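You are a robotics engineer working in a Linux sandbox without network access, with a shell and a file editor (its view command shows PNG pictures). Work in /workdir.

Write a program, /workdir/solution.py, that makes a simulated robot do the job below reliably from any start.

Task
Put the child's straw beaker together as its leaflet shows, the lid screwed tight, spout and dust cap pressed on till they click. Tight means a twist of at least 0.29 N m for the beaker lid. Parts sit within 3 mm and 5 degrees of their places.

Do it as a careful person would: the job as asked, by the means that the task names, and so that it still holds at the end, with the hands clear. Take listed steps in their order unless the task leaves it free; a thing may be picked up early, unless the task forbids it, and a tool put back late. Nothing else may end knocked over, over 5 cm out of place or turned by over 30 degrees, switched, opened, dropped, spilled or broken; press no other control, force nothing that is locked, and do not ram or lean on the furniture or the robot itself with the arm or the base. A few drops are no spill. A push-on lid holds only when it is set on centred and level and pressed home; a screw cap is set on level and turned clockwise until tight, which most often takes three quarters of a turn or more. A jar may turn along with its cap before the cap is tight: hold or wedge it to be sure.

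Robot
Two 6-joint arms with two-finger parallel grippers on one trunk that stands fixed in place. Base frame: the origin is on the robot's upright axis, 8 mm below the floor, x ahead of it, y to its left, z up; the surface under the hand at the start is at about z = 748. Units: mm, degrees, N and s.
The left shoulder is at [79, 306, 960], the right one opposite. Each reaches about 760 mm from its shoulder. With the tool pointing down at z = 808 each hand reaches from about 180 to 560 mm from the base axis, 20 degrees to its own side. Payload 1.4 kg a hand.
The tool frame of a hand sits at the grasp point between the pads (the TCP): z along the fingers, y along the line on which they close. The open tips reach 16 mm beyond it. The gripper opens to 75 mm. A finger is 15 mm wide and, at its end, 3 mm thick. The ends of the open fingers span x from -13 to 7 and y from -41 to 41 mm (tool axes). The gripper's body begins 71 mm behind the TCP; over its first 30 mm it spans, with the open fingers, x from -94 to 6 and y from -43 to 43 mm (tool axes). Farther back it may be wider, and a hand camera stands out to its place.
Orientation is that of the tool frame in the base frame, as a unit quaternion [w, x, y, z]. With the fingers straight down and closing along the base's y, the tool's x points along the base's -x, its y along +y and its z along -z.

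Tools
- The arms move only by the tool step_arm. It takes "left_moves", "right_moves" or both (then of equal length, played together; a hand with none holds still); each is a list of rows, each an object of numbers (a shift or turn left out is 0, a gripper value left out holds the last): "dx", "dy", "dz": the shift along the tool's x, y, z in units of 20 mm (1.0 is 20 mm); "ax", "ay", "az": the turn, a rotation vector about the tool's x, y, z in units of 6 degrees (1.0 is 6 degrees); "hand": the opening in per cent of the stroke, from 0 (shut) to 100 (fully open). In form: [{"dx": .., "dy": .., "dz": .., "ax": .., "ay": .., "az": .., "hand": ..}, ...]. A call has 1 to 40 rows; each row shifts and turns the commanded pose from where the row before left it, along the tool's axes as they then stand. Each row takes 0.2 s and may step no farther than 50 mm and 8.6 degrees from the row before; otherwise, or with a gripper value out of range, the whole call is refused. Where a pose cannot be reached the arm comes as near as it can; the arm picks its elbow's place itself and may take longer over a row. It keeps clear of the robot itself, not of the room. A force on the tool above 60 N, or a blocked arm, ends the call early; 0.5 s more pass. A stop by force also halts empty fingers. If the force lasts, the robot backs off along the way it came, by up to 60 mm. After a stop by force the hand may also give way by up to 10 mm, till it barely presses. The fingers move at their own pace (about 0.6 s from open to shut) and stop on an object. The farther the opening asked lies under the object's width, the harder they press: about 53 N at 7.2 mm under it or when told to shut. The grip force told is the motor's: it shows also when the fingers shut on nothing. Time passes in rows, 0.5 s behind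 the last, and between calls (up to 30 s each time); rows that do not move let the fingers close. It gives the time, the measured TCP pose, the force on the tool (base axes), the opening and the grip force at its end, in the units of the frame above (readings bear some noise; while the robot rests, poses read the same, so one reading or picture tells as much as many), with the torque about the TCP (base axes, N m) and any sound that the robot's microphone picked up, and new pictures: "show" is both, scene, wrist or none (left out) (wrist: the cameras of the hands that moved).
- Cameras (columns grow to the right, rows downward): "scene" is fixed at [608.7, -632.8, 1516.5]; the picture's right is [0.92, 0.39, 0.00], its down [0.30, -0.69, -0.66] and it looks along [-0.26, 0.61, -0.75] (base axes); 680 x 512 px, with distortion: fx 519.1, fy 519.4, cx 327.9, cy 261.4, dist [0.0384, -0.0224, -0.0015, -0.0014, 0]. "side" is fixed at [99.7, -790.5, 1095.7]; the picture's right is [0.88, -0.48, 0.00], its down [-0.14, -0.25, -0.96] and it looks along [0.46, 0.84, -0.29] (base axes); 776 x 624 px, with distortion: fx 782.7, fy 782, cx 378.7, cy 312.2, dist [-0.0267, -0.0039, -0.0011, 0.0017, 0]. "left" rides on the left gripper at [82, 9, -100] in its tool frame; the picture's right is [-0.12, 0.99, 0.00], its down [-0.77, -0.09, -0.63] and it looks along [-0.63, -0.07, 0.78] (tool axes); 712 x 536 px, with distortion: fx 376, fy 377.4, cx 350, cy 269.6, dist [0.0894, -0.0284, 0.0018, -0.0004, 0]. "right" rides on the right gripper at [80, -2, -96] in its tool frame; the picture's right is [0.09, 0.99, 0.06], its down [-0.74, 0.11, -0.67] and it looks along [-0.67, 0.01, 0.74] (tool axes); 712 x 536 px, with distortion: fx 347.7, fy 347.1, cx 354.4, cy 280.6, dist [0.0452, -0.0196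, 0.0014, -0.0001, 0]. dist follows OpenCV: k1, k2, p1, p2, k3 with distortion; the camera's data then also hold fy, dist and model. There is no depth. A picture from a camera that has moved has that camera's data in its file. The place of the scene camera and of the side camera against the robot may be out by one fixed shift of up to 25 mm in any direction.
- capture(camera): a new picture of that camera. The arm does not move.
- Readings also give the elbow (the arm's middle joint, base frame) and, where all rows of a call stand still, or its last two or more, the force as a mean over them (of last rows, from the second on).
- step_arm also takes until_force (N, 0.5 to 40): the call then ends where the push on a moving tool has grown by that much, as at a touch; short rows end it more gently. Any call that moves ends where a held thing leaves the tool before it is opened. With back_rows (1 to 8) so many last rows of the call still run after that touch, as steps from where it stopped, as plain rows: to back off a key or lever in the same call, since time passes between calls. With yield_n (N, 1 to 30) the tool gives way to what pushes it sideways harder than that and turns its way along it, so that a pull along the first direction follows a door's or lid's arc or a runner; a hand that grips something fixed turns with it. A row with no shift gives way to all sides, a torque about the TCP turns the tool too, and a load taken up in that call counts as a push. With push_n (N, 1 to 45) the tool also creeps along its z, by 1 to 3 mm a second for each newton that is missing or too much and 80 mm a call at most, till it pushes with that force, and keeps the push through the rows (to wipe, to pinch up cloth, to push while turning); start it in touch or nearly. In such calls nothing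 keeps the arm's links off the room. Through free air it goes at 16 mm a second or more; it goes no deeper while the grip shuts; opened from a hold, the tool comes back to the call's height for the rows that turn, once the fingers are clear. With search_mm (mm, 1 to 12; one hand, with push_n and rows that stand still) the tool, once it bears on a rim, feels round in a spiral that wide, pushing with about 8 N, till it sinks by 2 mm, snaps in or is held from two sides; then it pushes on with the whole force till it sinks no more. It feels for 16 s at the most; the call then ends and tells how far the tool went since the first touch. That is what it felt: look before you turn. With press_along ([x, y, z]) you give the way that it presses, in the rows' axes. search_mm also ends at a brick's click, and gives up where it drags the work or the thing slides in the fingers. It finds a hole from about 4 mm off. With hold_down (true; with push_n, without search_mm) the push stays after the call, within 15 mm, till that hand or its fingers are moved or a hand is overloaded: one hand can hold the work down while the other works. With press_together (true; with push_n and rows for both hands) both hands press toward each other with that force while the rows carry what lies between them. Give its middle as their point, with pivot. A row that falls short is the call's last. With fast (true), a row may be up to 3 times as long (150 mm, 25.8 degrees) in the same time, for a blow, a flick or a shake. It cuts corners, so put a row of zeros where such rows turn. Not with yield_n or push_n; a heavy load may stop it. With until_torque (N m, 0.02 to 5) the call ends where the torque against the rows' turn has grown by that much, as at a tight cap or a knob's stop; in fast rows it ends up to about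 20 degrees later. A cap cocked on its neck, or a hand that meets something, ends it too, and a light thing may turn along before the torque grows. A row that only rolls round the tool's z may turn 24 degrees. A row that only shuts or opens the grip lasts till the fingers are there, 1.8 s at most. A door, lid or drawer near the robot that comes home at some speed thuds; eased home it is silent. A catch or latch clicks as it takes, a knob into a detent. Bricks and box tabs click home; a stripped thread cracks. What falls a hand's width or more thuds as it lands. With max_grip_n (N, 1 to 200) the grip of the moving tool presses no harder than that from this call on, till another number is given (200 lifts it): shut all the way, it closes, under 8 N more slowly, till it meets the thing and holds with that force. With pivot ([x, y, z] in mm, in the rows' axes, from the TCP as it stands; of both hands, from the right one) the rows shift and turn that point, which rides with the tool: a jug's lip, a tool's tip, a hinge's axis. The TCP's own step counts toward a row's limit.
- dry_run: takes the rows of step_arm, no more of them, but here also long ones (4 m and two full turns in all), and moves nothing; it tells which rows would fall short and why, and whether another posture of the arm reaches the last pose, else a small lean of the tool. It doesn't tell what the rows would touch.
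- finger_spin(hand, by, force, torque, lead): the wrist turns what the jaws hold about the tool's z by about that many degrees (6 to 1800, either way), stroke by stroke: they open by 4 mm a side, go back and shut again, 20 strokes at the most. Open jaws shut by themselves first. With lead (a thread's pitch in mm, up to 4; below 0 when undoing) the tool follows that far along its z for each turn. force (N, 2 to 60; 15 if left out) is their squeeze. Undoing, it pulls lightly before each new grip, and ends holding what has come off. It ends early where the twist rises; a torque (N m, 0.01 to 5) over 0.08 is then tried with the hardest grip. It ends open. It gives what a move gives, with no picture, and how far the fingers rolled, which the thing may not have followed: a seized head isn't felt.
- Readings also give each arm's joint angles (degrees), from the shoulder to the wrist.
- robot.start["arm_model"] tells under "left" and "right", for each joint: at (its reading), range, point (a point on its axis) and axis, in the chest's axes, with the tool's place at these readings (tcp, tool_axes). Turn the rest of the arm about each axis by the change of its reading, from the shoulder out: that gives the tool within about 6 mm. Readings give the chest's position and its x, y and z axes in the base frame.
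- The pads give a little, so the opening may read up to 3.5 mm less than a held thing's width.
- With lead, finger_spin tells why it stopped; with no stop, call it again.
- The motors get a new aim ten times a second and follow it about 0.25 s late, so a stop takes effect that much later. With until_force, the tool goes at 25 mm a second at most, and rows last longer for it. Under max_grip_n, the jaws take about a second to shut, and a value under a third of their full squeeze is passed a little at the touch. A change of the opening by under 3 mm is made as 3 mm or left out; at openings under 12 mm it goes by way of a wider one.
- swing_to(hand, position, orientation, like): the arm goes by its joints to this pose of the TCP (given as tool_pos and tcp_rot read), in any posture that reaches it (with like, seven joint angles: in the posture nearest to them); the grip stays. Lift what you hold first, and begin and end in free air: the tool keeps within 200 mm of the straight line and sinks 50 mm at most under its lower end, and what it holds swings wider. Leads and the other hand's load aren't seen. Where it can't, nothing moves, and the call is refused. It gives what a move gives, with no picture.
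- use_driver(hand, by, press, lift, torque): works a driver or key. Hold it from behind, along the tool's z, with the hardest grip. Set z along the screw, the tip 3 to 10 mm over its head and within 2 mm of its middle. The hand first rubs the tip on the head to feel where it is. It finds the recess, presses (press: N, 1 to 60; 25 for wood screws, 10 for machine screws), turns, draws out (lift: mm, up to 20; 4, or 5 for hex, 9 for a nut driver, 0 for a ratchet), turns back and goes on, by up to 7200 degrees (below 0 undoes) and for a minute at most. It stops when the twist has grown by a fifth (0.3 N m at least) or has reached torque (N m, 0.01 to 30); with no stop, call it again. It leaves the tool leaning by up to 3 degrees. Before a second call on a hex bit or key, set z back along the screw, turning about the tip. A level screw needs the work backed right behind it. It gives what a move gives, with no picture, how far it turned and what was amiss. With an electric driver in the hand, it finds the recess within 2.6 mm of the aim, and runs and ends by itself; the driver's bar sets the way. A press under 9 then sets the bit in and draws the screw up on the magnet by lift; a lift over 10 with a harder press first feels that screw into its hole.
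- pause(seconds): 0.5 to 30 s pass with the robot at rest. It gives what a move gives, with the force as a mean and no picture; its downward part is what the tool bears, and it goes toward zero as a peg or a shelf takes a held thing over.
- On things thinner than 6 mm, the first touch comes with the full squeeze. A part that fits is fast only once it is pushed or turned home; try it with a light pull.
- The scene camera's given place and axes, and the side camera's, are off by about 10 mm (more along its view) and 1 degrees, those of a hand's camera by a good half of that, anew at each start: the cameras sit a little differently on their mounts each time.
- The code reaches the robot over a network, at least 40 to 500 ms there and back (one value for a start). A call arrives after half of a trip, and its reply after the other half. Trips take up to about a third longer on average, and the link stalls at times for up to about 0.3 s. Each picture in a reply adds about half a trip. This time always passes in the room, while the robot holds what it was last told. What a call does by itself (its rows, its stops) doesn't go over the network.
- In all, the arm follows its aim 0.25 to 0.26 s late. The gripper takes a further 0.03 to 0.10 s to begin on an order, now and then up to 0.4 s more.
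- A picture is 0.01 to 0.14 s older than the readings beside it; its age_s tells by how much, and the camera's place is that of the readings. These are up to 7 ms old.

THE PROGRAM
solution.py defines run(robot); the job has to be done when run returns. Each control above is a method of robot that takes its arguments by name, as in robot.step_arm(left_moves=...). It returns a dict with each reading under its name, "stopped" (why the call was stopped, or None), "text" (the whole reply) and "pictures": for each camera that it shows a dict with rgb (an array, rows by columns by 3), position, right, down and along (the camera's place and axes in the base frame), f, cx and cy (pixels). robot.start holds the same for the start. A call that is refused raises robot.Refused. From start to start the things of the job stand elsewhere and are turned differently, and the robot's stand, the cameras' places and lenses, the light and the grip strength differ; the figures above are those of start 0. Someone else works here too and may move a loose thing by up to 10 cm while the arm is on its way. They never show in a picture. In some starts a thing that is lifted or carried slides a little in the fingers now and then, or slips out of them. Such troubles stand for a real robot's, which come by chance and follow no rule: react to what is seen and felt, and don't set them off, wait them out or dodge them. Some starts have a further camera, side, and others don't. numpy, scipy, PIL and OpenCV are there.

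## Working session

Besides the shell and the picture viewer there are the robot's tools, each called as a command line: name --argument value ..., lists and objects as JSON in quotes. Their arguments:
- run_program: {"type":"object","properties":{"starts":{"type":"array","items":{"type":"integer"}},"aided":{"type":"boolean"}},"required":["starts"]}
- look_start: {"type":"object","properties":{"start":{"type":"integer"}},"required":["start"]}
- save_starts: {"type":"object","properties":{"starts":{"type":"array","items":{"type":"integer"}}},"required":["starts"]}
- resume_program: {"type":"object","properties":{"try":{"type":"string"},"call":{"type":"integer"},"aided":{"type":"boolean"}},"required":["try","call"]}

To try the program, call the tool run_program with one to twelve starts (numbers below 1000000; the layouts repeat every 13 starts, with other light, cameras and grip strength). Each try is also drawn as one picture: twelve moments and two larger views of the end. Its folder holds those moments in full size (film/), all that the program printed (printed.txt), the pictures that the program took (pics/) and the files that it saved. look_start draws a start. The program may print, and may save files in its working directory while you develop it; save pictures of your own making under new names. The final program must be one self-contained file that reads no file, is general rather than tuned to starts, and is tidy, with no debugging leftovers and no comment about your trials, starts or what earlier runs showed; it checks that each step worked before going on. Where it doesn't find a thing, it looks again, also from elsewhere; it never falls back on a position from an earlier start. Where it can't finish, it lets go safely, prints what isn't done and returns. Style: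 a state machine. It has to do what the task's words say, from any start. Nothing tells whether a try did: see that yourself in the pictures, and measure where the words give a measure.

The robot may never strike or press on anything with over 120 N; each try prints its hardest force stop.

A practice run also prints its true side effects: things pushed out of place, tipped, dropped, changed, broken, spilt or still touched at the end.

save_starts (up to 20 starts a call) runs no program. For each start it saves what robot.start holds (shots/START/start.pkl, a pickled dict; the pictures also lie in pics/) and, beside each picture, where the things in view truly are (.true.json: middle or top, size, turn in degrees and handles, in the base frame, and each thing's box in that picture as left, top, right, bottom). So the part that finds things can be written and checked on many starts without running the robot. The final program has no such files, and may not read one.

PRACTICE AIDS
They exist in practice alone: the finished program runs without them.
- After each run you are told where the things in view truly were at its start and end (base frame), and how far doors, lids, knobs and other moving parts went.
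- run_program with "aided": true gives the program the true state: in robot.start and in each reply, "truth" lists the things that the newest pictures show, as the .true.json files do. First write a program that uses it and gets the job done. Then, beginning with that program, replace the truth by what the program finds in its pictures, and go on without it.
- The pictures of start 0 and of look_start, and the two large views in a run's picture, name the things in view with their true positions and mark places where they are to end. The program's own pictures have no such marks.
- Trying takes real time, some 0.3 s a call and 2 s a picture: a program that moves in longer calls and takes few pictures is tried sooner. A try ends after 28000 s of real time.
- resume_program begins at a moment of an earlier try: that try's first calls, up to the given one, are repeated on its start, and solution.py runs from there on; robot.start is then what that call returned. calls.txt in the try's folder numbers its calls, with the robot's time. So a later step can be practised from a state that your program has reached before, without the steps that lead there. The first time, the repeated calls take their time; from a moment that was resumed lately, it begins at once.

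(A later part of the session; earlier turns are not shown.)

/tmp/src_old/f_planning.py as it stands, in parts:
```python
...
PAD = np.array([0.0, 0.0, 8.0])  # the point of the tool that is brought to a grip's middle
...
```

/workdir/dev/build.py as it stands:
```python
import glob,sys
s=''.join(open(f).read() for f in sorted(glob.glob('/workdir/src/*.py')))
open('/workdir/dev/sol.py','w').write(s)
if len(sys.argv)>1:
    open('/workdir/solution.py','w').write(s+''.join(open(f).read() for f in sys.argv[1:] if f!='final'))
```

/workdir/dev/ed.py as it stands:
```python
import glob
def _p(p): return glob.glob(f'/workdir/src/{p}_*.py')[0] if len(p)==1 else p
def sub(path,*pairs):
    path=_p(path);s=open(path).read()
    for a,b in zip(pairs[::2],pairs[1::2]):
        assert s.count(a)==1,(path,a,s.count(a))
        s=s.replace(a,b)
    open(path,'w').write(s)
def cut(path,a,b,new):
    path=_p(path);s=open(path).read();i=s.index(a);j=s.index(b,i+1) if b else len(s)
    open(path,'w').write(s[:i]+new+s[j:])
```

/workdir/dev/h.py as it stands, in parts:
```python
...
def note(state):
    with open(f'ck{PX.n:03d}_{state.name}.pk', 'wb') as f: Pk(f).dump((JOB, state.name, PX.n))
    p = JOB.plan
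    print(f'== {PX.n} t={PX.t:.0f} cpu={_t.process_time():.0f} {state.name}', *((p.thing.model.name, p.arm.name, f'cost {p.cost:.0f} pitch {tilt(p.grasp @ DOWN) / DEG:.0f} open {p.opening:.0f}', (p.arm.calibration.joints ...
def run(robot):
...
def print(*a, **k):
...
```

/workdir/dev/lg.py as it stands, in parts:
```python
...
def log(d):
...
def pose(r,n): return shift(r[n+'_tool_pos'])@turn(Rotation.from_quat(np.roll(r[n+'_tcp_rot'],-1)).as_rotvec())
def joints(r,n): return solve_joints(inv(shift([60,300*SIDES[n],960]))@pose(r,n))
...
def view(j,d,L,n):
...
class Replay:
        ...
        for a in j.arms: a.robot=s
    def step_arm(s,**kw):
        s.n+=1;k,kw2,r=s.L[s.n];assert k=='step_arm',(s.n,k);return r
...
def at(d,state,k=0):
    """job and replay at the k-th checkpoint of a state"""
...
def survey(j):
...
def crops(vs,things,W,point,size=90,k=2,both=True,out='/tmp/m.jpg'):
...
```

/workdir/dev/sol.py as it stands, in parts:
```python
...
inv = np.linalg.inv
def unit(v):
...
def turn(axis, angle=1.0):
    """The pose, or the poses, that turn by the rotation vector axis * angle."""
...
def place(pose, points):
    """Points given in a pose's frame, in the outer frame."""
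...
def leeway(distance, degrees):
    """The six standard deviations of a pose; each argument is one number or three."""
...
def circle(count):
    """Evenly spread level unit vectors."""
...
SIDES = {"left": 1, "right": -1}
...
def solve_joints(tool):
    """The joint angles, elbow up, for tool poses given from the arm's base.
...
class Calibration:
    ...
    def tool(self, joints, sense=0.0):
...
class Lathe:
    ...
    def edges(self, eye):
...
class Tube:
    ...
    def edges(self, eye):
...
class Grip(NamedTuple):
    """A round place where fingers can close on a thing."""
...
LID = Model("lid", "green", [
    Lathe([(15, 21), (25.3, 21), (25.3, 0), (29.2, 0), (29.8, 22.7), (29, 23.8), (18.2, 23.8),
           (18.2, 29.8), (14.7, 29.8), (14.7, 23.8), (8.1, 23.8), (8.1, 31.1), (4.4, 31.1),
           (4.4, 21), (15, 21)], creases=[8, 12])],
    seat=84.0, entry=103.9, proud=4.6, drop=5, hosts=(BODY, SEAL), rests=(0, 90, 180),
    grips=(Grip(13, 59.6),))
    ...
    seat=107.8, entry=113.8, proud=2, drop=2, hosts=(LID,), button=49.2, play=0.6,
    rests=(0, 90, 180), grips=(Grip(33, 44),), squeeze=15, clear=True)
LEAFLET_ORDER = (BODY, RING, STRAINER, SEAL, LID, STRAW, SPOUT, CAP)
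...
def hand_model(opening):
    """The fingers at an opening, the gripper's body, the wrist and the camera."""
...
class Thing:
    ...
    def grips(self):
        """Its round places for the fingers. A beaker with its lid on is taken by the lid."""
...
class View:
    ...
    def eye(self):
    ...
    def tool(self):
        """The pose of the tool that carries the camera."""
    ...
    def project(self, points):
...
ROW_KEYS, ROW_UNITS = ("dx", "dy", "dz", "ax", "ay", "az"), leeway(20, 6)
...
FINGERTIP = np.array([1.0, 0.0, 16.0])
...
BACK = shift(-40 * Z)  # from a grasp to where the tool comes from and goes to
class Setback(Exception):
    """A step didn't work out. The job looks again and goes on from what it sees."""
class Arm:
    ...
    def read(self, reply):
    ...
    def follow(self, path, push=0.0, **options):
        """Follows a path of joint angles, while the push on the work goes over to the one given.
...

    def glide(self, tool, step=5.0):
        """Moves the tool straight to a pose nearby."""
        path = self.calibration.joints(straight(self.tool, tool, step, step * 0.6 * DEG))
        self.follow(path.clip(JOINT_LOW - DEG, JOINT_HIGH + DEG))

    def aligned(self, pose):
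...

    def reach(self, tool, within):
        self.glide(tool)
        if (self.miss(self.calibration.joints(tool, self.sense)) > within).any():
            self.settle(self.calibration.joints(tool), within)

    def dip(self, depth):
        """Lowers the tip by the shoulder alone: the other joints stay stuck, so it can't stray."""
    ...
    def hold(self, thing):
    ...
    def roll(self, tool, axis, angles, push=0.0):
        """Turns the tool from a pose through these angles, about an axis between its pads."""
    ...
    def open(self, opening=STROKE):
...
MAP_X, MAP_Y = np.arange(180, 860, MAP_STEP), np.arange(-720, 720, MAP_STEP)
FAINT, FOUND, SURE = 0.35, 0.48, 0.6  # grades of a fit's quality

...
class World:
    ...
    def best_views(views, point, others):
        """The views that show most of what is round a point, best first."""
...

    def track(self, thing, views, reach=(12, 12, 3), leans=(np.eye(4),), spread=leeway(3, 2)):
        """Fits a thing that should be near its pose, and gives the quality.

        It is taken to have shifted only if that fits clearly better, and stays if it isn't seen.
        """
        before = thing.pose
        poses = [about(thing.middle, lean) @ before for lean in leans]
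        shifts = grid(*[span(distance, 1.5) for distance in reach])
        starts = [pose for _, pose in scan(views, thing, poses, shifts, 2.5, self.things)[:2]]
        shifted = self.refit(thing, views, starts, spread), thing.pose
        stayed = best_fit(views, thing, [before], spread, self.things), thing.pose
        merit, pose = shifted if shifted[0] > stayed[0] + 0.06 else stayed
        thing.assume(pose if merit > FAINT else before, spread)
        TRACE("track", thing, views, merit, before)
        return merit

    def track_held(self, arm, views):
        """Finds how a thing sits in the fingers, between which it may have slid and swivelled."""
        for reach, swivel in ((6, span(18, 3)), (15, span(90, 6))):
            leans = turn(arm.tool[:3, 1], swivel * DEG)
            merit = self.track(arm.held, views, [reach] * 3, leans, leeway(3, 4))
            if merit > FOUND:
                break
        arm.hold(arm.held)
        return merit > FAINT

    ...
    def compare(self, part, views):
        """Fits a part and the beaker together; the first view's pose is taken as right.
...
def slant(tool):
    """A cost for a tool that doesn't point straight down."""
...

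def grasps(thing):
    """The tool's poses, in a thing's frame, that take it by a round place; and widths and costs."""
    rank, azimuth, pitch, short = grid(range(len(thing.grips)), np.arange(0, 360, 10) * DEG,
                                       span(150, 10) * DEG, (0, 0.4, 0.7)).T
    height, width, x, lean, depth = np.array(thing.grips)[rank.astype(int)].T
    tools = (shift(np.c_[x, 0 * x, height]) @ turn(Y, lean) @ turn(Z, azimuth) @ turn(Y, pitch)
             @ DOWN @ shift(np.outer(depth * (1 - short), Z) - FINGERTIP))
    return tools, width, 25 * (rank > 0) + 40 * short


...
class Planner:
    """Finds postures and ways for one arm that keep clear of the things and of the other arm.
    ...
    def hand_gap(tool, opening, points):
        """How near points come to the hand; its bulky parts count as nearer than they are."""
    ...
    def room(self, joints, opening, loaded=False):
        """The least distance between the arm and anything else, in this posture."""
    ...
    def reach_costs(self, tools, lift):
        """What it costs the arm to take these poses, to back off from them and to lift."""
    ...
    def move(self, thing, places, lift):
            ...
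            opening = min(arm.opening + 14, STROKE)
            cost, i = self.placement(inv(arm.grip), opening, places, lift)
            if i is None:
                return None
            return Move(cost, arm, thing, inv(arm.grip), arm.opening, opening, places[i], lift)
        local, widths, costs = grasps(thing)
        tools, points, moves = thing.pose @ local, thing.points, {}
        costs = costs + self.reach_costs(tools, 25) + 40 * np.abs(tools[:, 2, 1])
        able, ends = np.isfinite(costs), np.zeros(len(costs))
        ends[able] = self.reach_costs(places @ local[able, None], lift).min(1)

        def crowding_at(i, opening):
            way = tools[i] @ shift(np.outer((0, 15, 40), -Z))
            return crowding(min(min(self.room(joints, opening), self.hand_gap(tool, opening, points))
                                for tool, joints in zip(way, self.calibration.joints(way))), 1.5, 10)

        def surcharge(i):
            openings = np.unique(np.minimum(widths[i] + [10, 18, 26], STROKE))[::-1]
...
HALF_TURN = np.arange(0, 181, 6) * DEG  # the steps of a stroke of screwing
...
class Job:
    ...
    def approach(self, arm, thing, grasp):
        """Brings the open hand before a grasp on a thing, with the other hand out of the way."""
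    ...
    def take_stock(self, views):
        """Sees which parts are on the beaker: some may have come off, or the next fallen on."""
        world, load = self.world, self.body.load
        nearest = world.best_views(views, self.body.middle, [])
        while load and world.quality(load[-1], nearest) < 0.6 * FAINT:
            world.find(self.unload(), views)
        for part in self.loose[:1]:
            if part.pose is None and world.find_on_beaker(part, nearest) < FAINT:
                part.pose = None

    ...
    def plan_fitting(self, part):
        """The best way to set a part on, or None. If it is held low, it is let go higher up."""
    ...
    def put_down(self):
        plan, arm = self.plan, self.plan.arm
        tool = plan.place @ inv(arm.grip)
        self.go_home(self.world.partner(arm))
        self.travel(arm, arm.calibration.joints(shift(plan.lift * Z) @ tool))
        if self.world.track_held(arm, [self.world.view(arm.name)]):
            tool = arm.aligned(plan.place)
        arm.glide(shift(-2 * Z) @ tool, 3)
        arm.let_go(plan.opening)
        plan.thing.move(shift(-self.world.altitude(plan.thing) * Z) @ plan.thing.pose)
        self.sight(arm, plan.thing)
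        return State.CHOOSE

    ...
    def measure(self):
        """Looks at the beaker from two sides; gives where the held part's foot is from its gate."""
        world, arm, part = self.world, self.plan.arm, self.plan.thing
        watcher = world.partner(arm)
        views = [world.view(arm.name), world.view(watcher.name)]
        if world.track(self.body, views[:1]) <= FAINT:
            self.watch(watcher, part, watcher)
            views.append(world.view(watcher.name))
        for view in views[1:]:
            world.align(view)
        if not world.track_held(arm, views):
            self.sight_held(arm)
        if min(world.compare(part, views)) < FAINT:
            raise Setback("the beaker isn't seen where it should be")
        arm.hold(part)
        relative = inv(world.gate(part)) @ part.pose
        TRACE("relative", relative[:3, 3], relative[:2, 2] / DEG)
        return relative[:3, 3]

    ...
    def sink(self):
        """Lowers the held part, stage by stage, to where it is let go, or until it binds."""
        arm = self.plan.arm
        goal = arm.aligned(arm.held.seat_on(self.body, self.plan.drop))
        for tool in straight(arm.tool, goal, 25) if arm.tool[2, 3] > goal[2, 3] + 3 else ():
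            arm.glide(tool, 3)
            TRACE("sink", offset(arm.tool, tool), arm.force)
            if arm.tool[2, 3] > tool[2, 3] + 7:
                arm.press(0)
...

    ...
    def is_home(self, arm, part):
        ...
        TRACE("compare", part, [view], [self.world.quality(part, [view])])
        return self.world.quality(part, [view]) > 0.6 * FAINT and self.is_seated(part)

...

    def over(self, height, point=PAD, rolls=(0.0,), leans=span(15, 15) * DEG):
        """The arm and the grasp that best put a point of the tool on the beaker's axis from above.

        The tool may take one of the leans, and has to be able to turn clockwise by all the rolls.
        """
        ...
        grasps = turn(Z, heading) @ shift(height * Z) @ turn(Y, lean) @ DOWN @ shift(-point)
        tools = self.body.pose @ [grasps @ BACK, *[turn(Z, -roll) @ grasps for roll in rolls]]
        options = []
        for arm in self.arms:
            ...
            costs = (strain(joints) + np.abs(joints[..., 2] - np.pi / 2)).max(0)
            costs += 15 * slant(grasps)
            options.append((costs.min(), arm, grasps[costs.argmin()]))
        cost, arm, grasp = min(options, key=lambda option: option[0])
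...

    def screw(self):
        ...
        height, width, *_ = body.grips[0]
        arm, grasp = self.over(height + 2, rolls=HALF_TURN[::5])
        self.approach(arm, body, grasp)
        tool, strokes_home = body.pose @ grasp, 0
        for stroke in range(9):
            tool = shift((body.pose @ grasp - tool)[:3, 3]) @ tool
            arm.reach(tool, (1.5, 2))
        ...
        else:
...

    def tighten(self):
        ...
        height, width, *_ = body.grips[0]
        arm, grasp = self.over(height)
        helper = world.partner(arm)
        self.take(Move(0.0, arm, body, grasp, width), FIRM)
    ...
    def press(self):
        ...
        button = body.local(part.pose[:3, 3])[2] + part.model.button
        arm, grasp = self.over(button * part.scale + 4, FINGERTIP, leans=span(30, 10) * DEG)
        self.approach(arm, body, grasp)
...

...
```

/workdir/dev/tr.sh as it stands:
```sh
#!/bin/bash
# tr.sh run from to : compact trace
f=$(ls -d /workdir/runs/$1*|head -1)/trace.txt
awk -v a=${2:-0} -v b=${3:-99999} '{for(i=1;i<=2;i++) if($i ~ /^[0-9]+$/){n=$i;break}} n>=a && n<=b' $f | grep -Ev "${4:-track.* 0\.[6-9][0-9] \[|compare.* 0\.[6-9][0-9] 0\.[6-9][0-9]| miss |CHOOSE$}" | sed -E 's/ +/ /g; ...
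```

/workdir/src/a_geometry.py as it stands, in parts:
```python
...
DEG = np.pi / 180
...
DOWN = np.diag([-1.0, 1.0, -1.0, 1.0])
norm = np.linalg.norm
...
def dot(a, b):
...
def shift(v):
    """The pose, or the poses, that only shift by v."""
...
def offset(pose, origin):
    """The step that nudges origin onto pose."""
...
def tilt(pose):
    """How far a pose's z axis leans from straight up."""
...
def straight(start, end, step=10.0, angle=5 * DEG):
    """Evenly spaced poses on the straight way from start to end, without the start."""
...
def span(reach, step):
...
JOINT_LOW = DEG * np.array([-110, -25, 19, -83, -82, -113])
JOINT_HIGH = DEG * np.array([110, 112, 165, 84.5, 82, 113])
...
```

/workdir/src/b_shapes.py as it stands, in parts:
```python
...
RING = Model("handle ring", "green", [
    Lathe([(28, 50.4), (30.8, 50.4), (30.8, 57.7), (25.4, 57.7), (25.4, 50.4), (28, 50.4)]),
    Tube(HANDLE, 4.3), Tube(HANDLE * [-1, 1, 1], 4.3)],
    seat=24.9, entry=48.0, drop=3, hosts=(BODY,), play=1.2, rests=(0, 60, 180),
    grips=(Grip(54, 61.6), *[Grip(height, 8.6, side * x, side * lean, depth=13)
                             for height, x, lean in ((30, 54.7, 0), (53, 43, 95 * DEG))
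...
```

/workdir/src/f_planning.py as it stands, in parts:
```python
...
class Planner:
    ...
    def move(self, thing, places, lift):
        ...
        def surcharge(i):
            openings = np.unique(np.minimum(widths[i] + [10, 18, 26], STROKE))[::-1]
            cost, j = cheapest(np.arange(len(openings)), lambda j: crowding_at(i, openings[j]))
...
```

View /tmp/m.jpg

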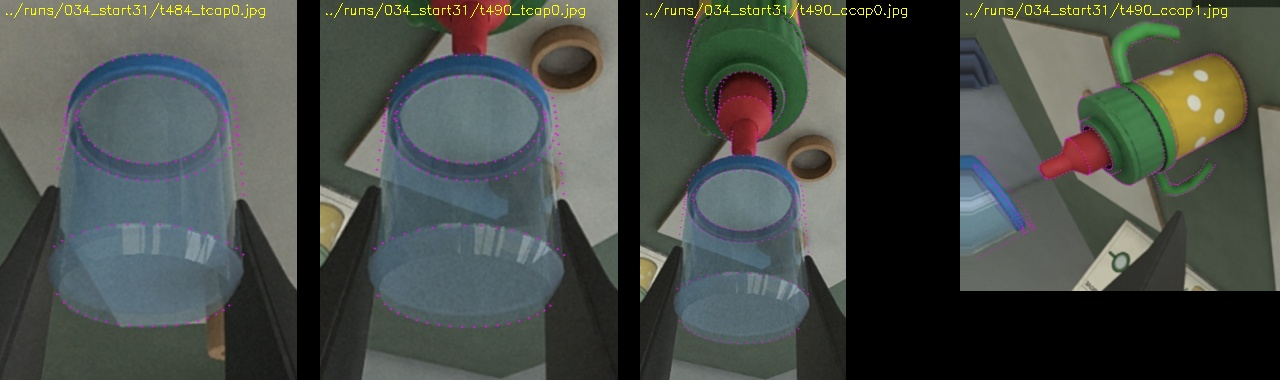

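```bash
cd /workdir && for d in runs/0{29,30,34}_*; do awk '/PICK dust cap/{f=1} f&&/ width /{w=$3" "$4} f&&/track dust cap/{t=t" "$5} f&&/CHECK/{print FILENAME,w,":",t; exit} END{if(f&&!/CHECK/)print FILENAME,w,":",t}' $d/trace.txt | sed 's/runs.//; s/.trace.txt//' | cut -c1-90; done
```

```text
029_start11 41.9 42.53 :  0.61 0.60 0.48 0.58 0.62 0.63 0.62
029_start13 41.6 42.8 :  0.60 0.59 0.52 0.60 0.58 0.60
029_start14 44.5 46.12 :  0.59 0.62 0.54 0.62 0.61 0.67
029_start15 38.4 42.83 :  0.59 0.40 0.40 0.44 0.44 0.44 0.47 0.52 0.53 0.52
029_start16 41.1 42.12 :  0.57 0.69 0.58 0.59 0.60 0.61
030_start17 37.2 41.14 :  0.64 0.48 0.48 0.48 0.59 0.59 0.59 0.62 0.64
030_start19 41.5 43.77 :  0.57 0.60 0.45 0.45 0.55 0.56 0.57 0.54
030_start20 39.9 43.0 :  0.67 0.52 0.32 0.32 0.50 0.47 0.47 0.57 0.58 0.63
030_start21 39.2 40.95 :  0.61 0.54 0.45 0.46 0.55 0.54 0.57 0.57 0.55 0.56 0.57
030_start23 40.2 41.27 :  0.62 0.68 0.58 0.64 0.61 0.62 0.59
034_start18 44.0 46.19 :  0.64 0.64 0.41 0.41 0.51 0.57 0.54
034_start22 43.6 46.24 :  0.57 0.52 0.36 0.45 0.53 0.55
034_start27 44.4 46.21 :  0.59 0.61 0.39 0.38 0.54 0.57 0.60 0.58 0.63
034_start28 40.0 42.84 :  0.58 0.52 0.53 0.62 0.61 0.58
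034_start29 40.8 42.17 :  0.50 0.66 0.44 0.44 0.44 0.44 0.46 0.47 0.54 0.56 0.55 0.53 0.55
034_start31 41.8 46.16 :  0.60 0.38 0.41 0.28 0.28 0.41 0.41 0.41 0.42 0.33 0.33 0.42 0.41
034_start32 41.0 43.71 :  0.52 0.54 0.48 0.55 0.58 0.57 0.58 0.57
034_start33 42.0 43.02 :  0.63 0.67 0.44 0.44 0.51 0.53 0.55 0.57
```

```bash
cd /workdir/dev && cat > y.py <<'E'
from ed import *
sub('b','grips=(Grip(33, 44),), squeeze=15,','grips=(Grip(33, 44),), squeeze=8,')
sub('g','if min(world.compare(part, views)) < FAINT:\n            raise Setback("the beaker isn','if world.compare(part, views)[1] < FAINT:\n            raise Setback("the beaker isn')
sub('e','FAINT, FOUND, SURE = 0.35, 0.48, 0.6  #','TRACES, FAINT, FOUND, SURE = 0.22, 0.35, 0.48, 0.6  #',
'''    def track(self, thing, views, reach=(12, 12, 3), leans=(np.eye(4),), spread=leeway(3, 2)):
''','''    def track(self, thing, views, reach=(12, 12, 3), leans=(np.eye(4),), spread=leeway(3, 2),
              least=FAINT):
''','pose if merit > FAINT else before','pose if merit > least else before','leans, leeway(3, 4))\n','leans, leeway(3, 4), TRACES)\n',
'''        arm.hold(arm.held)
        return merit > FAINT''','''        arm.hold(arm.held)
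        return merit > TRACES''')
sub('g','nearest) < 0.6 * FAINT','nearest) < TRACES','[view]) > 0.6 * FAINT','[view]) > TRACES')
E
python3 y.py; sed -i 's/TRACES/GLIMPSE/g' ../src/*.py; python3 build.py; ./tr.sh 034_start30 0 152 xxx | cut -c1-900; ls ../runs/034_start30/t08*; ls ../runs/034_start30/film; python3 mont.py /tmp/m.jpg 3 440 380 ../runs/034_start30/t08*ring* ../runs/034_start30/t08*rin* ../runs/030_start17/t08*rin* ../runs/030_start17/t091*rin* 2>&1 | tail -1
```

```text
== 0 SURVEY; found body 0.81 (([517.2, -123.2, 742.4]), 0); found handle ring 0.68 (([717.4, 140.4, 748.5]), 0); found sealing ring 0.74 (([533.1, 85.6, 757.8]), 2); found lid 0.81 (([557. , -373.7, 750. ]), 0); found spout 0.81 (([485. , -374.6, 766.5]), 109); found dust cap 0.64 (([352.8, -314.1, 749.8]), 0); found fruit strainer 0.58 (([641.6, 195.7, 749.9]), 1); found straw 0.77 (([470.7, -438.5, 749.9]), 0);
== 58 CHOOSE;
== 58 PICK body right cost 3 pitch 0 open 72 [17. 55. 56. 66. -1. 84.]; 61 track body 0.86 [0.5 0.8 -0.4 0.1 0.1 -0. ]; 66 grasp [0.2 0.3 0.3 -0. -0.1 -0.1]; 67 width 44.4 45.8; 69 track body 0.81 [0.9 -1.4 -0.2 0.1 0. -0. ];
== 69 PUT_DOWN; 71 track body 0.81 [0.1 0.1 -0.1 0. -0. -0. ]; 77 track body 0.85 [-0.8 0.6 -0.4 -0.1 -0.3 -0. ];
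== 77 CHOOSE;
== 77 PICK handle ring left cost 105 pitch 40 open 34 [-8. 71. 46. 23. 7. -95.]; 83 track handle ring 0.67 [0.8 3.1 -2.1 0. -0.3 0.2]; 89 grasp [-0.4 -1. -0.4 0.3 -0.1 -0.1]; 90 width 0.0 8.04;
SETBACK 90 PICK (0): the left fingers stopped at 0.0 mm, not 8;
== 90 RECOVER;
== 98 SURVEY; found body 0.86 (([426.3, -121.8, 742.8]), 0); found handle ring 0.74 (([713.9, 134.4, 748.3]), 64); found sealing ring 0.8 (([533.2, 85. , 757.6]), 3); found lid 0.81 (([556.9, -373. , 750.2]), 0); found spout 0.81 (([484.9, -373.8, 766.7]), 109); found dust cap 0.65 (([353.2, -313.8, 749.8]), 0); found fruit strainer 0.67 (([641.4, 194.4, 749.8]), 1); found straw 0.78 (([470.8, -437.6, 750. ]), 0);
== 152 CHOOSE;
../runs/034_start30/t083_trin0.jpg
00_0s.png
01_21s.png
02_44s.png
03_63s.png
04_78s.png
05_97s.png
06_143s.png
07_172s.png
08_221s.png
09_261s.png
10_329s.png
11_354s.png
[ WARN:0@0.009] global loadsave.cpp:275 findDecoder imread_('../runs/034_start30/t08*ring*'): can't open/read file: check file path/integrity
```

```bash
cd /workdir/dev && cat > x.py <<'E'
from lg import *
j,R=at('034_start30','PICK',1);W=j.world;p=j.plan;a=p.arm;ring=p.thing
print(p.grasp[:3,3],p.grasp[:3,:3].T,ring.pose[:3,0],W.table.scale)
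j.approach(a,ring,p.grasp);v=view(j,R.d,R.L,83)
G=ring.pose@p.grasp
for i in range(83,92):
    k,kw,r=R.L[i]
    if k=='step_arm' and 'left_moves' in kw: a.read(r);print(i,len(kw['left_moves']),(inv(G)@a.tool)[:3,3],a.force,a.opening)
im=v.rgb[...,::-1].copy()
for u in v.project(v.edges(ring,W.things)[0]): cv2.circle(im,(int(u[0]),int(u[1])),1,(255,0,255),-1)
for b in hand_model(34).shapes[:2]:
    cv2.polylines(im,[cv2.convexHull(v.project(place(G,b.corners)).astype(np.int32))],True,(0,255,255))
j2,R2=at('034_start30','SURVEY',1);V=survey(j2);r2=j2.world.parts[1];crops(j2.world.best_views(V,r2.middle,[])[:2],[r2],j2.world,r2.middle,134,2,True)
cv2.imwrite('/tmp/m.jpg',np.hstack([im,cv2.imread('/tmp/m.jpg')]))
E
python3 x.py
```

```text
[40.86  2.01 51.88] [[-0.99 -0.11 -0.05]
 [-0.06  0.77 -0.64]
 [ 0.11 -0.63 -0.77]] [ 0.13  0.99 -0.  ] 0.9345976165520191
84 1 [ -0.09   1.74 -44.28] [-2.86  0.51  0.27] 34.6
85 13 [-0.57 -8.88 -2.45] [-1.3  0.3 -0.5] 34.6
86 9 [-0.67 -5.48  0.03] [ 1.6  1.  -0.5] 34.6
87 9 [1.18 0.51 0.25] [ 0.3  0.9 -0.3] 34.6
88 9 [-1.77  2.1   3.13] [-3.4  0.3  0. ] 34.6
89 9 [-1.68 -1.09 -0.17] [-1.7 -0.3  0.3] 34.6
90 3 [-0.55  1.68  0.52] [-0.23  0.08 -0.59] 0.0
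91 5 [-0.35  1.81  0.52] [-0.71  0.16 -0.2 ] 0.0
```

View /tmp/m.jpg

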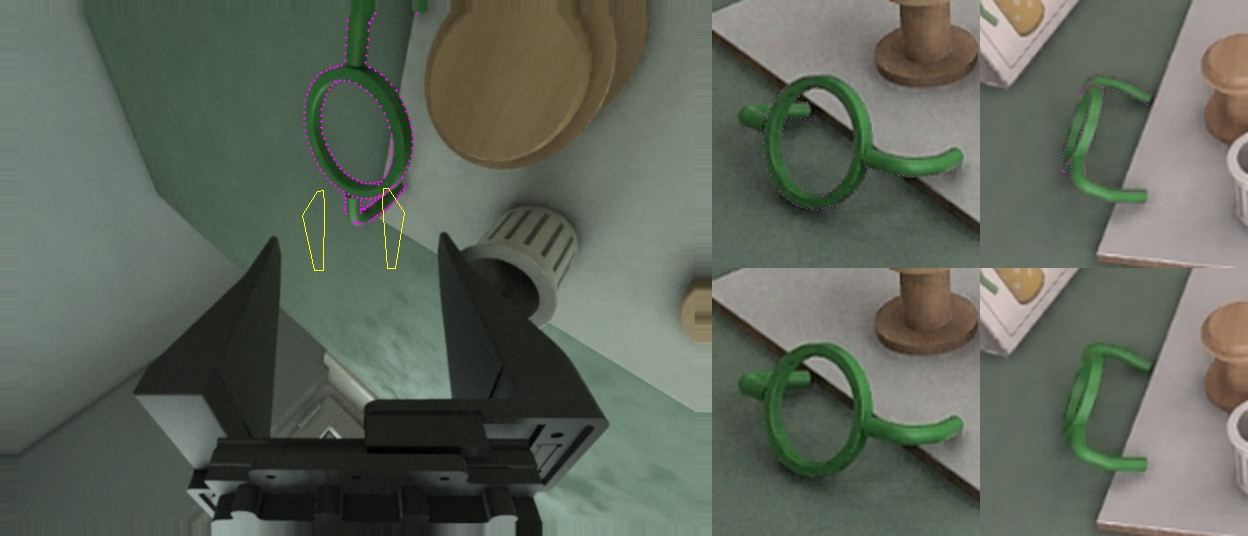

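```bash
cd /workdir/dev && grep -n "JOINT_LOW\s*=\|JOINT_HIGH\s*=\|JOINT_LOW,.*=" ../src/a_geometry.py; grep -n -A12 "^class Grip" ../src/b_shapes.py; cat > x.py <<'E'
from lg import *
import time
j,R=at('034_start30','CHOOSE',-1);W=j.world;ring=W.parts[1];a=j.arms[0]
RING.grips=RING.grips+tuple(Grip(9,8.6,s*50.7,s*29*DEG,13) for s in (1,-1))
local,widths,costs=grasps(ring);tools=ring.pose@local
for ign in ([ring],[ring,W.parts[2]]):
    P=Planner(W,a,ign,j.arms[1].home)
    c=P.reach_costs(tools,25);ok=np.nonzero(np.isfinite(c))[0];n=len(local)//len(ring.grips)
    print('reachable',np.bincount(ok//n))
    rooms=[]
    for i in ok:
        way = tools[i] @ shift(np.outer((0, 15, 40), -Z))
        rooms.append(min(min(P.room(q, 19), P.hand_gap(t, 19, ring.points)) for t,q in zip(way,a.calibration.joints(way))))
    rooms=np.array(rooms)
    for k in np.argsort(-rooms)[:4]: print(ok[k]//n,rooms[k].round(1),(a.calibration.joints(tools[ok[k]])/DEG).round(),tools[ok[k]][:3,2],tools[ok[k]][:3,1])
E
python3 x.py
```

```text
192:JOINT_LOW = DEG * np.array([-110, -25, 19, -83, -82, -113])
193:JOINT_HIGH = DEG * np.array([110, 112, 165, 84.5, 82, 113])
165:class Grip(NamedTuple):
166-    """A round place where fingers can close on a thing."""
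167-
168-    height: float
169-    width: float
170-    x: float = 0.0
171-    lean: float = 0.0   # of its axis, from z toward x
172-    depth: float = 8.0  # how far the fingertips reach past it
173-
174-
175-@dataclass(eq=False)
176-class Model:
177-    """A kind of thing at its nominal size, with its foot at the origin and its axis along z."""
reachable [  0   0   0 107  49   3]
3 -4.9 [ -4.  85.  31.  12. -41.  83.] [ 0.53 -0.7  -0.48] [0.69 0.04 0.72]
3 -4.9 [ -3.  84.  34.  11. -41.  83.] [ 0.53 -0.7  -0.48] [0.69 0.04 0.72]
3 -4.9 [ -4.  88.  26.  15. -41.  82.] [ 0.53 -0.7  -0.48] [0.69 0.04 0.72]
3 -4.9 [ -4.  86.  29.  17. -11. -96.] [ 0.71 -0.24 -0.66] [-0.69 -0.04 -0.72]
reachable [  0   0   0 107  49   3]
3 -1.5 [ -7.  79.  39.  14.   1. -98.] [ 0.72 -0.07 -0.69] [-0.69 -0.04 -0.72]
3 -1.5 [ -10.   79.   38.   18.   13. -100.] [ 0.72  0.1  -0.69] [-0.69 -0.04 -0.72]
3 -1.6 [ -10.   81.   35.   19.   13. -100.] [ 0.72  0.1  -0.69] [-0.69 -0.04 -0.72]
3 -2.0 [ -6.  79.  42.   9. -29.  81.] [ 0.61 -0.56 -0.56] [0.69 0.04 0.72]
```

```bash
cd /workdir/dev && sed -i 's/widths\[i\] + \[10, 18, 26\]/widths[i] + [10, 18, 26, 44]/' ../src/f_planning.py; python3 build.py; ./tr.sh 034_start22 222 345 xxx | sed -E 's/found (spout|dust|straw)[^;]*;//g' | cut -c1-1000; cat > x.py <<'E'
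from lg import *
np.set_printoptions(precision=1)
j,R=at('034_start22','SCREW',0);W=j.world;a=j.arms[0];B=j.body.pose
for i in range(R.n+1,246):
    k,kw,r=R.L[i]
    if k=='step_arm' and 'left_moves' in kw: a.read(r);print(i,len(kw['left_moves']),(a.tool@shift(PAD))[:3,3]-B[:3,3],a.tool[:2,2]*57,(a.joints/DEG).round(),a.force,a.moment[2],a.opening)
E
python3 x.py
```

```text
 224 track body 0.71 [-0.5 0.4 0.4 0. 0. 2.1]; 224 track body 0.68 [2.4 -2.5 1. -0.2 -0.3 -0.4]; 224 track lid 0.58 [-0. 0.2 0. -0.2 -0.1 0. ]; 224 compare lid 0.58 0.71 ; 224 rel [-0.7 -2.1 -4.3] [-0.3 1.1]; 225 sink [-1.6 -0.1 0.4 -0.2 -0. 0.1] [-1.4 -0.7 1.5];
== 229 CHECK; 231 track body 0.69 [-0.8 0.1 0.4 -0.6 -0. -0.4]; 231 track body 0.67 [2.2 -2.3 1. -0.2 -0.2 -0.8]; 231 compare lid 0.64 0.71 ; 231 seated [0.7 -0.1 5.1] [0.2 -0. ];
== 231 CHOOSE;
== 231 SCREW; 236 track body 0.74 [1.4 -1.9 -0.4 -0. -0.1 0.4]; 244 width 0.0 62.63;
SETBACK 244 SCREW (4): the left fingers stopped at 0.0 mm, not 63;
== 244 RECOVER;
== 252 SURVEY; found body 0.54 (([219.8, 175.8, 770. ]), 90);   
== 306 CHOOSE;
== 306 PICK body right cost 59 pitch 60 open 75 [45. 69. 53. 57. 35. 65.]; 310 track body 0.44 [0.7 1.9 -0.7 -1.9 0.4 -0.4]; 315 grasp [0.4 0.9 -0.8 -0.3 -0.1 -0. ]; 316 width 61.6 62.63; 318 track body 0.40 [0.3 1.8 -0.3 -2.6 1.8 -0.8]; 318 track body 0.41 [-0.3 0.2 0.3 1.4 0.4 0. ];
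== 318 PUT_DOWN; 321 track body 0.48 [-0.2 0.6 -0.1 0. 0.1 -1.2]; 321 track body 0.46 [-0. 0.1 0. -0. -0. -2. ]; 327 track body 0.46 [-0.5 -0.7 -0.6 -0. 0.5 -0.7];
== 327 CHOOSE;
== 327 SCREW; 332 track body 0.59 [1.2 0.3 -0.8 1.4 -0.4 -1.1]; 335 width 61.9 62.63; 343 track body 0.61 [-2. -3.2 -0.5 -1.3 -0. -0.2]; 343 compare lid 0.72 ; 343 seated [0.1 1. 0.9] [0.1 0.5];
233 1 [106.4  82.6  94.5] [-18.4 -42.6] [   9.   50.   92.   76.  -44. -107.] [-1.1 -0.8 -0.2] 0.03 74.9
234 24 [ 23.4 -11.1 202.1] [10.5 -5.8] [-28.   3. 110.  56.  -0. -77.] [-1.9  1.  -1.5] 0.0 74.9
235 8 [ -1.6   3.  140.8] [-0.4  0.1] [-28.  12. 114.  56.  -0. -77.] [ 1.2 -0.3 -0.4] -0.02 74.9
237 12 [ 21.8 -16.7 114.3] [ 4.7 -4.4] [-28.  15. 118.  43.  -2. -78.] [-0.2 -0.1  4.8] 0.0 74.9
238 9 [ 21.  -16.5 114.7] [ 4.2 -4.2] [-28.  15. 117.  44.  -2. -78.] [ 1.9 -0.7  3.9] 0.02 74.9
239 9 [-10.2   8.3  97.1] [-1.8  2.1] [-29.  16. 120.  48.   1. -78.] [-0.3  0.9 -0.7] -0.02 74.9
240 9 [ -4.9   3.5 101.1] [-1.   0.8] [-28.  16. 119.  48.  -0. -78.] [-0.6  0.4 -0.4] 0.02 74.9
241 9 [ -2.5   2.2 101.9] [-0.5  0.3] [-28.  16. 119.  47.  -0. -78.] [ 1.5  0.  -0.3] -0.01 74.9
242 9 [ -1.1   1.4 101.9] [-0.2  0.3] [-28.  16. 119.  47.  -0. -78.] [-0.7  0.3  0.5] -0.02 74.9
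243 9 [  0.1  -0.3 102. ] [0.1 0.1] [-29.  16. 119.  47.  -0. -78.] [ 1.1 -0.7  0. ] 0.01 74.9
244 3 [  0.   -0.1 102. ] [-0.2  0.1] [-28.  16. 119.  47.  -0. -78.] [ 0.1  0.3 -0.2] 0.02 0.0
245 5 [  0.1  -0.  102. ] [-0.2  0.1] [-28.  16. 119.  47.  -0. -78.] [ 0.2 -0.4  0.2] 0.0 0.0
```

```bash
cd /workdir/dev && cat > x.py <<'E'
from lg import *
import re
rows=[]
for d in sorted(glob.glob('/workdir/runs/03[04]_*')):
    d=d.split('/')[-1];L=log(d);T=open(f'/workdir/runs/{d}/trace.txt').read()
    for m in re.finditer(r' (\d+) grasp \[(.*?)\]',T):
        n=int(m[1]);side=list(L[n][1])[0].split('_')[0];i=n
        while len(L[i][1][side+'_moves'])==9: i-=1
        q0,q1,q2=[joints(L[k][2],side) for k in (i-1,i,n)]
        P1,P2=pose(L[i][2],side),pose(L[n][2],side);e=np.array(m[2].split(),float)[:3]
        err=(inv(P2)@P1)[:3,3]+e
        rad=unit(np.r_[P2[:2,3]-[60,300*SIDES[side]],0]);tan=np.cross(Z,rad);inp=unit(np.cross(tan,P2[:3,2]));w=P2[:3,:3]@err
        rows.append(np.r_[(q2-q0)/DEG,(q1-q2)/DEG,err,w@inp,w@tan,n-i,abs(P2[:3,1]@tan),q2/DEG])
A=np.array(rows);print(len(A))
for k in range(6):
    for lo,hi in((-99,-1),(-1,1),(1,99)):
        s=(A[:,k]>lo)&(A[:,k]<=hi)
        if s.sum()>2: print('J',k+1,lo,hi,s.sum(),A[s,6+k].mean().round(2),A[s,6+k].std().round(2),end=' | ')
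    print()
print('tool xyz, inplane, tan: mean',A[:,12:17].mean(0),'sd',A[:,12:17].std(0),'max',np.abs(A[:,12:17]).max(0))
print('settles',np.bincount(A[:,17].astype(int)),'y.tan',np.percentile(A[:,18],[10,25,50,75,90]))
E
python3 x.py
```

```text
145
J 1 -99 -1 20 0.06 0.16 | J 1 -1 1 120 -0.01 0.12 | J 1 1 99 5 -0.09 0.11 | 
J 2 1 99 141 -0.03 0.3 | 
J 3 -99 -1 30 -0.13 0.88 | J 3 -1 1 17 0.07 0.41 | J 3 1 99 98 0.18 0.45 | 
J 4 -99 -1 137 0.04 0.35 | J 4 -1 1 3 -0.98 0.42 | J 4 1 99 5 0.12 0.65 | 
J 5 -1 1 139 0.04 0.17 | J 5 1 99 5 -0.1 0.11 | 
J 6 -99 -1 18 -0.03 0.17 | J 6 -1 1 118 0.03 0.18 | J 6 1 99 9 0.05 0.13 | 
tool xyz, inplane, tan: mean [ 0.26 -0.08  0.19  0.55  0.1 ] sd [2.33 1.86 1.77 2.61 1.32] max [10.32  8.88  5.22 10.58  5.64]
settles [25 36 36 20 19  4  1  0  0  0  1  0  2  0  1] y.tan [0.16 0.34 0.93 0.99 1.  ]
```

```bash
cd /workdir/dev && cat > x.py <<'E'
from lg import *
import re
from collections import defaultdict
G=defaultdict(list)
for d in sorted(glob.glob('/workdir/runs/03[04]_*')):
    d=d.split('/')[-1];L=log(d);T=open(f'/workdir/runs/{d}/trace.txt').read()
    for m in re.finditer(r' (\d+) grasp \[(.*?)\]',T):
        n=int(m[1]);side=list(L[n][1])[0].split('_')[0];i=n
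        while len(L[i][1][side+'_moves'])==9: i-=1
        q0,q1,q2=[joints(L[k][2],side) for k in (i-1,i,n)]
        # commanded change in the glide, and what the joints did
        P=pose(L[i-1][2],side)
        for row in L[i][1][side+'_moves']:
            v=np.array([row.get(x,0) for x in ROW_KEYS])*ROW_UNITS;P=P@shift(v[:3])@turn(v[3:])
        qc=solve_joints(inv(shift([60,300*SIDES[side],960]))@P)
        G[d[1:3]+d[9:]+side[0]].append(f"{(q1-q2)[2]/DEG:+.1f}{'^' if (q2-q0)[2]>0 else 'v'}({(qc-q2)[2]/DEG:+.1f})")
for k,v in list(G.items())[:30]: print(k,*v)
E
python3 x.py
```

```text
3017r +0.6^(+0.8) +0.5^(+1.1) +0.0^(+0.4) -0.5^(-0.6) -0.2^(-0.3) +0.3^(+0.0)
3017l -0.5v(-0.1) +0.6v(+0.8) -0.3v(+0.1)
3018l +1.3v(+0.1) -0.3v(+0.6) -0.1^(-0.6) +0.2^(+0.3) +0.1^(-0.3)
3018r +0.7^(+0.1)
3019r +0.4^(-0.6) +0.0^(+0.2) +0.2^(+0.7) +0.4^(-0.7) +0.8^(+1.1) -0.2^(-1.1) +0.0^(-0.6)
3019l -0.5^(+0.4) +0.0^(-0.1) -0.1^(-0.3)
3020l +0.0^(-0.8) -0.1^(-0.9) +0.1^(-0.3) -0.0^(+0.8) +1.0^(-0.2)
3020r +0.6v(+0.6) +0.9^(-0.1) -0.4^(-0.2) -0.8v(+0.0)
3021l -0.0v(-0.4) +0.0^(-0.5) +0.0^(-0.6) +0.6^(+0.2) +0.6^(+0.3)
3021r +0.8^(+0.2) -1.4v(-0.3) -0.7v(+0.2) +0.4^(+0.2)
3022l +0.5^(-0.6) -0.2^(-0.1) +0.0^(+0.8) +0.0^(-0.4)
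3022r +0.5^(+0.6) -0.7v(+0.4) +0.5^(+0.1)
3023l +0.5^(+0.8) +0.2v(+1.2) +0.1^(-0.0) +0.3^(-0.6) -0.1^(+0.5)
3023r +0.3^(+1.5) -0.7^(-0.9) -0.3v(-0.0) +0.0^(-0.4)
3418l +0.0v(-0.4) +0.0v(+1.2) +0.3v(+0.1) -1.1^(-0.9)
3418r +0.4^(-0.2) +0.4^(+0.4) -0.8v(-0.8) -0.6v(-0.4) +0.4^(-0.0)
3422l +1.2^(+0.1) +0.2^(-0.3) +0.3^(+0.7) +0.4^(-0.7) -0.1^(-0.4)
3422r +0.4^(+0.3) +0.1v(+0.2) -0.6v(+0.5) -0.2^(-0.3) -0.6^(-0.5)
3426r +0.0^(-0.4) +0.4v(+1.0) -0.1^(-0.3) -0.8^(-0.7)
3426l +1.4v(+0.8) +0.1v(-0.1) -0.3^(-0.3)
3427l -0.6v(+0.1) +0.0v(+0.4) +0.1^(-0.3) +0.4^(+0.5) -0.2^(-1.2)
3427r +0.6^(+0.4) +0.7^(+0.8) +0.6^(+0.4) +1.4^(+0.3) +0.5^(-0.0)
3428r +0.5^(-1.0) +0.0^(-0.3) +0.1^(+0.5) +0.0^(+0.0) -0.4^(-1.0) -0.1^(-0.5) +0.2^(-0.3) +0.0^(-0.0)
3428l -0.7v(-0.5) +0.0^(+0.1) -0.4^(-1.1)
3429r +0.7^(-0.2) +0.2^(+0.5) +0.0^(-0.0) +0.0^(-0.9) -1.0v(-2.0) +0.6^(-0.1)
3429l +0.0v(+0.5) +0.0^(+0.4) +0.0^(-0.5)
3430r +0.4^(-0.1)
3430l -2.4v(+0.9)
3431l +0.3v(+0.2) +1.3v(+1.8) -0.2v(+0.4) -0.8^(-0.8) +0.4^(-0.3)
3431r -0.5^(-0.7) -0.2v(+0.5) -0.7v(+0.9) -0.0v(+0.3)
```

```bash
cd /workdir/dev && ./tr.sh 034_start27 248 335 xxx | sed -E 's/found (spout|dust|straw)[^;]*;//g' | cut -c1-400; cat > x.py <<'E'
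from lg import *
np.set_printoptions(precision=1)
j,R=at('034_start27','PICK',4);W=j.world;p=j.plan;a=p.arm
j.approach(a,p.thing,p.grasp);G=p.thing.pose@p.grasp
for i in range(R.n+1,263):
    k,kw,r=R.L[i]
    if k=='step_arm' and a.name+'_moves' in kw: a.read(r);print(i,len(kw[a.name+'_moves']),(inv(G)@a.tool)[:3,3],a.force,a.opening)
E
python3 x.py
```

```text
 248 track body 0.75 [0. -1.1 0.7 -0.2 -0.1 -1.9]; 248 track body 0.60 [1. -0. 0.2 0.2 0.1 0.1]; 248 compare sealing ring 0.62 0.69 ; 248 seated [0. 0.4 0.7] [0.4 -0.9];
== 248 CHOOSE;
== 248 PICK lid right cost 12 pitch 0 open 75 [-1. 51. 82. 47. 2. 50.]; 254 track lid 0.80 [1.8 -1. -0.4 -0.2 -0.5 -0. ]; 260 grasp [0.9 -0.3 0.5 0.2 0.2 -0.1]; 261 width 30.2 62.6;
SETBACK 261 PICK (3): the right fingers stopped at 30.2 mm, not 63;
== 261 RECOVER;
== 269 SURVEY; found body 0.65 (([356.3, 0.8, 735. ]), 0); found lid 0.74 (([461.9, -278.4, 775. ]), 89);   
== 323 CHOOSE;
== 323 PICK lid right cost 134 pitch 70 open 73 [22. 59. 75. 53. -42. -9.]; 327 track lid 0.74 [2. -2.6 -1.9 -0.4 0.4 0.1];
255 1 [  0.7  -3.  -40.4] [ 0.2 -0.  -0.1] 75.0
256 13 [ 2.9 -1.8 -0.1] [-3.6 -0.1 -0.2] 75.0
257 9 [ 0.7 -2.4  2. ] [-1.2 -0.5  0.3] 75.0
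258 9 [ 0.1 -1.8  2. ] [-0.6  0.8 -0.1] 75.0
259 9 [ 2.4 -1.6  0.5] [ 0.1  0.8 -0.7] 75.0
260 9 [ 0.3 -0.7  0.4] [0.3 0.  0.2] 75.0
261 3 [ 0.3 -0.2  0.7] [ 0.   0.  -0.1] 30.2
```

```bash
cd /workdir/dev && grep -n -A9 "^def straight" ../src/a_geometry.py; cat > y.py <<'E'
from ed import *
sub('d','''    def glide(self, tool, step=5.0):
        """Moves the tool straight to a pose nearby."""
        path = self.calibration.joints(straight(self.tool, tool, step, step * 0.6 * DEG))
        self.follow(path.clip(JOINT_LOW - DEG, JOINT_HIGH + DEG))
''','''    def glide(self, *tools, step=5.0):
        """Moves the tool straight to each of some poses nearby."""
        path = np.vstack([straight(start, end, step, step * 0.6 * DEG)
                          for start, end in zip([self.tool, *tools], tools)])
        self.follow(self.calibration.joints(path).clip(JOINT_LOW - DEG, JOINT_HIGH + DEG))
''','''    def reach(self, tool, within):
        self.glide(tool)
''','''    def reach(self, tool, within):
        """Comes up to a pose along the fingers and lands on it."""
        self.glide(tool @ shift(0.7 * Z * (inv(tool) @ self.tool)[2, 3]), tool)
        if norm(offset(self.tool, tool)[:3]) > 16:
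            raise Setback(f"the {self.name} hand has met something")
''')
sub('g','arm.glide(shift(-2 * Z) @ tool, 3)','arm.glide(shift(-2 * Z) @ tool, step=3)','arm.glide(tool, 3)','arm.glide(tool, step=3)',
'''            costs += 15 * slant(grasps)
''','''            costs += 15 * slant(grasps) + unsteadiness(arm, tools[len(rolls) // 2])
''','''        tools = self.body.pose @ [grasps @ BACK, *[turn(Z, -roll) @ grasps for roll in rolls]]
''','''        tools = self.body.pose @ [*[turn(Z, roll) @ grasps for roll in rolls], grasps @ BACK]
''','''has to be able to turn clockwise by all the rolls.''','''has to be able to turn by all the rolls.''',
'''        arm, grasp = self.over(height + 2, rolls=HALF_TURN[::5])
        self.approach(arm, body, grasp)
        tool, strokes_home = body.pose @ grasp, 0
        for stroke in range(9):
''','''        arm, grasp = self.over(height + 2, rolls=span(90, 30) * DEG)
        self.approach(arm, body, grasp)
        arm.reach(body.pose @ grasp, (3, 3))
        arm.roll(body.pose @ grasp, Z, HALF_TURN[1:16])
        grasp = turn(Z, np.pi / 2) @ grasp
        tool, strokes_home = body.pose @ grasp, 0
        for stroke in range(9):
''')
sub('f','''def grasps(thing):
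''','''def unsteadiness(arm, tools):
    """A cost for fingers that close in the arm's plane, in which it strays most on its way."""
    outward = unit((tools[..., :3, 3] - arm.calibration.root[:3, 3]) * [1, 1, 0])
    return 25 * np.abs(dot(outward, tools[..., :3, 1]))


def grasps(thing):
''','''        able, ends = np.isfinite(costs), np.zeros(len(costs))
''','''        costs += unsteadiness(arm, tools) * (widths / 60) ** 4
        able, ends = np.isfinite(costs), np.zeros(len(costs))
''')
E
python3 y.py; python3 build.py; cat > x.py <<'E'
from lg import *
np.set_printoptions(precision=0)
for d in sorted(glob.glob('/workdir/runs/034_*')):
    d=d.split('/')[-1];out=[]
    for k in range(6):
        try: j,R=at(d,'PICK',k)
        except IndexError: break
        if j.plan and j.plan.thing.model is LID:
            p=j.plan_fitting(j.plan.thing);out.append(f"lid c{p.cost:.0f} p{tilt(p.grasp@DOWN)/DEG:.0f} {p.arm.calibration.joints(p.thing.pose@p.grasp)[3:]/DEG}")
    try:
        j,R=at(d,'SCREW',0)
        for rolls in (span(90,30)*DEG,(0.,)):
            a,g=j.over(j.body.grips[0][0]+2,rolls=rolls);out.append(f"{a.name[0]} {tilt(g@DOWN)/DEG:.0f} {a.calibration.joints(j.body.pose@g)[2:]/DEG}")
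    except IndexError: pass
    print(d,*out)
E
python3 x.py
```

```text
97:def straight(start, end, step=10.0, angle=5 * DEG):
98-    """Evenly spaced poses on the straight way from start to end, without the start."""
99-    change = offset(end, start)
100-    count = int(max(norm(change[:3]) / step, norm(change[3:]) / angle)) + 1
101-    return np.array([nudged(start, change * (i + 1) / count) for i in range(count)])
102-
103-
104-def beads(line, spacing):
105-    """Evenly spread points on a polyline, and the number of the segment that each lies on."""
106-    line = np.asarray(line, float)
034_start18 lid c17 p0 [49. -2. -1.] r 15 [66. 51. -3. -1.] r 0 [ 62.  67.  -2. 104.]
034_start22 lid c29 p30 [28.  4. -3.] l 0 [108.  50.  -0.   4.] l 0 [108.  50.  -0.   4.]
034_start26 lid c15 p0 [66.  2.  0.] r 0 [74. 59.  2. -2.] r 0 [74. 59.  2. -2.]
034_start27 lid c21 p10 [33.  3. -5.] lid c147 p70 [ 53. -42.  -9.] r 0 [64. 65.  3.  1.] r 0 [64. 65.  3.  1.]
034_start28 r 0 [71. 59.  2.  2.] r 0 [71. 59.  2.  2.]
034_start29 lid c18 p0 [35.  3.  1.] r 0 [70. 64.  3.  5.] r 0 [70. 64.  3.  5.]
034_start30
034_start31 lid c18 p0 [49. -2. -2.] r 15 [67. 50. -2. -2.] r 0 [ 63.  66.  -2. 102.]
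034_start32 lid c17 p0 [50.  0.  4.] r 0 [71. 62. -0.  4.] r 0 [71. 62. -0.  4.]
034_start33 lid c43 p30 [31. -2.  3.] l 0 [76. 63. -1. -6.] l 0 [76. 63. -1. -6.]
```

```bash
cd /workdir/dev && cat > y.py <<'E'
from ed import *
sub('f','''def unsteadiness(arm, tools):
    """A cost for fingers that close in the arm's plane, in which it strays most on its way."""
''','''def unsteadiness(arm, tools, width):
    """A cost for straddling a wide thing in the arm's plane, in which the arm strays most."""
''','return 25 * np.abs(dot(outward, tools[..., :3, 1]))','return 35 * (width / 60) ** 6 * np.abs(dot(outward, tools[..., :3, 1]))',
'unsteadiness(arm, tools) * (widths / 60) ** 4','unsteadiness(arm, tools, widths)')
sub('g','15 * slant(grasps) + unsteadiness(arm, tools[len(rolls) // 2])','12 * slant(grasps) + unsteadiness(arm, tools[len(rolls) // 2], width)',
'def over(self, height, point=PAD,','def over(self, height, width, point=PAD,','self.over(height + 2, rolls','self.over(height + 2, width, rolls',
'self.over(height)\n','self.over(height, width)\n','self.over(button * part.scale + 4, FINGERTIP','self.over(button * part.scale + 4, 0, FINGERTIP')
E
python3 y.py; sed -i 's/if state is State.PICK else ()/if state is State.PICK and p else ()/' h.py; cd ..; python3 dev/build.py; python3 dev/build.py dev/h.py; cd dev; python3 x.py | head -2
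```

```text
Traceback (most recent call last):
  File "/workdir/dev/x.py", line 13, in <module>
    a,g=j.over(j.body.grips[0][0]+2,rolls=rolls);out.append(f"{a.name[0]} {tilt(g@DOWN)/DEG:.0f} {a.calibration.joints(j.body.pose@g)[2:]/DEG}")
        ~~~~~~^^^^^^^^^^^^^^^^^^^^^^^^^^^^^^^^^^
TypeError: Job.over() missing 1 required positional argument: 'width'
```

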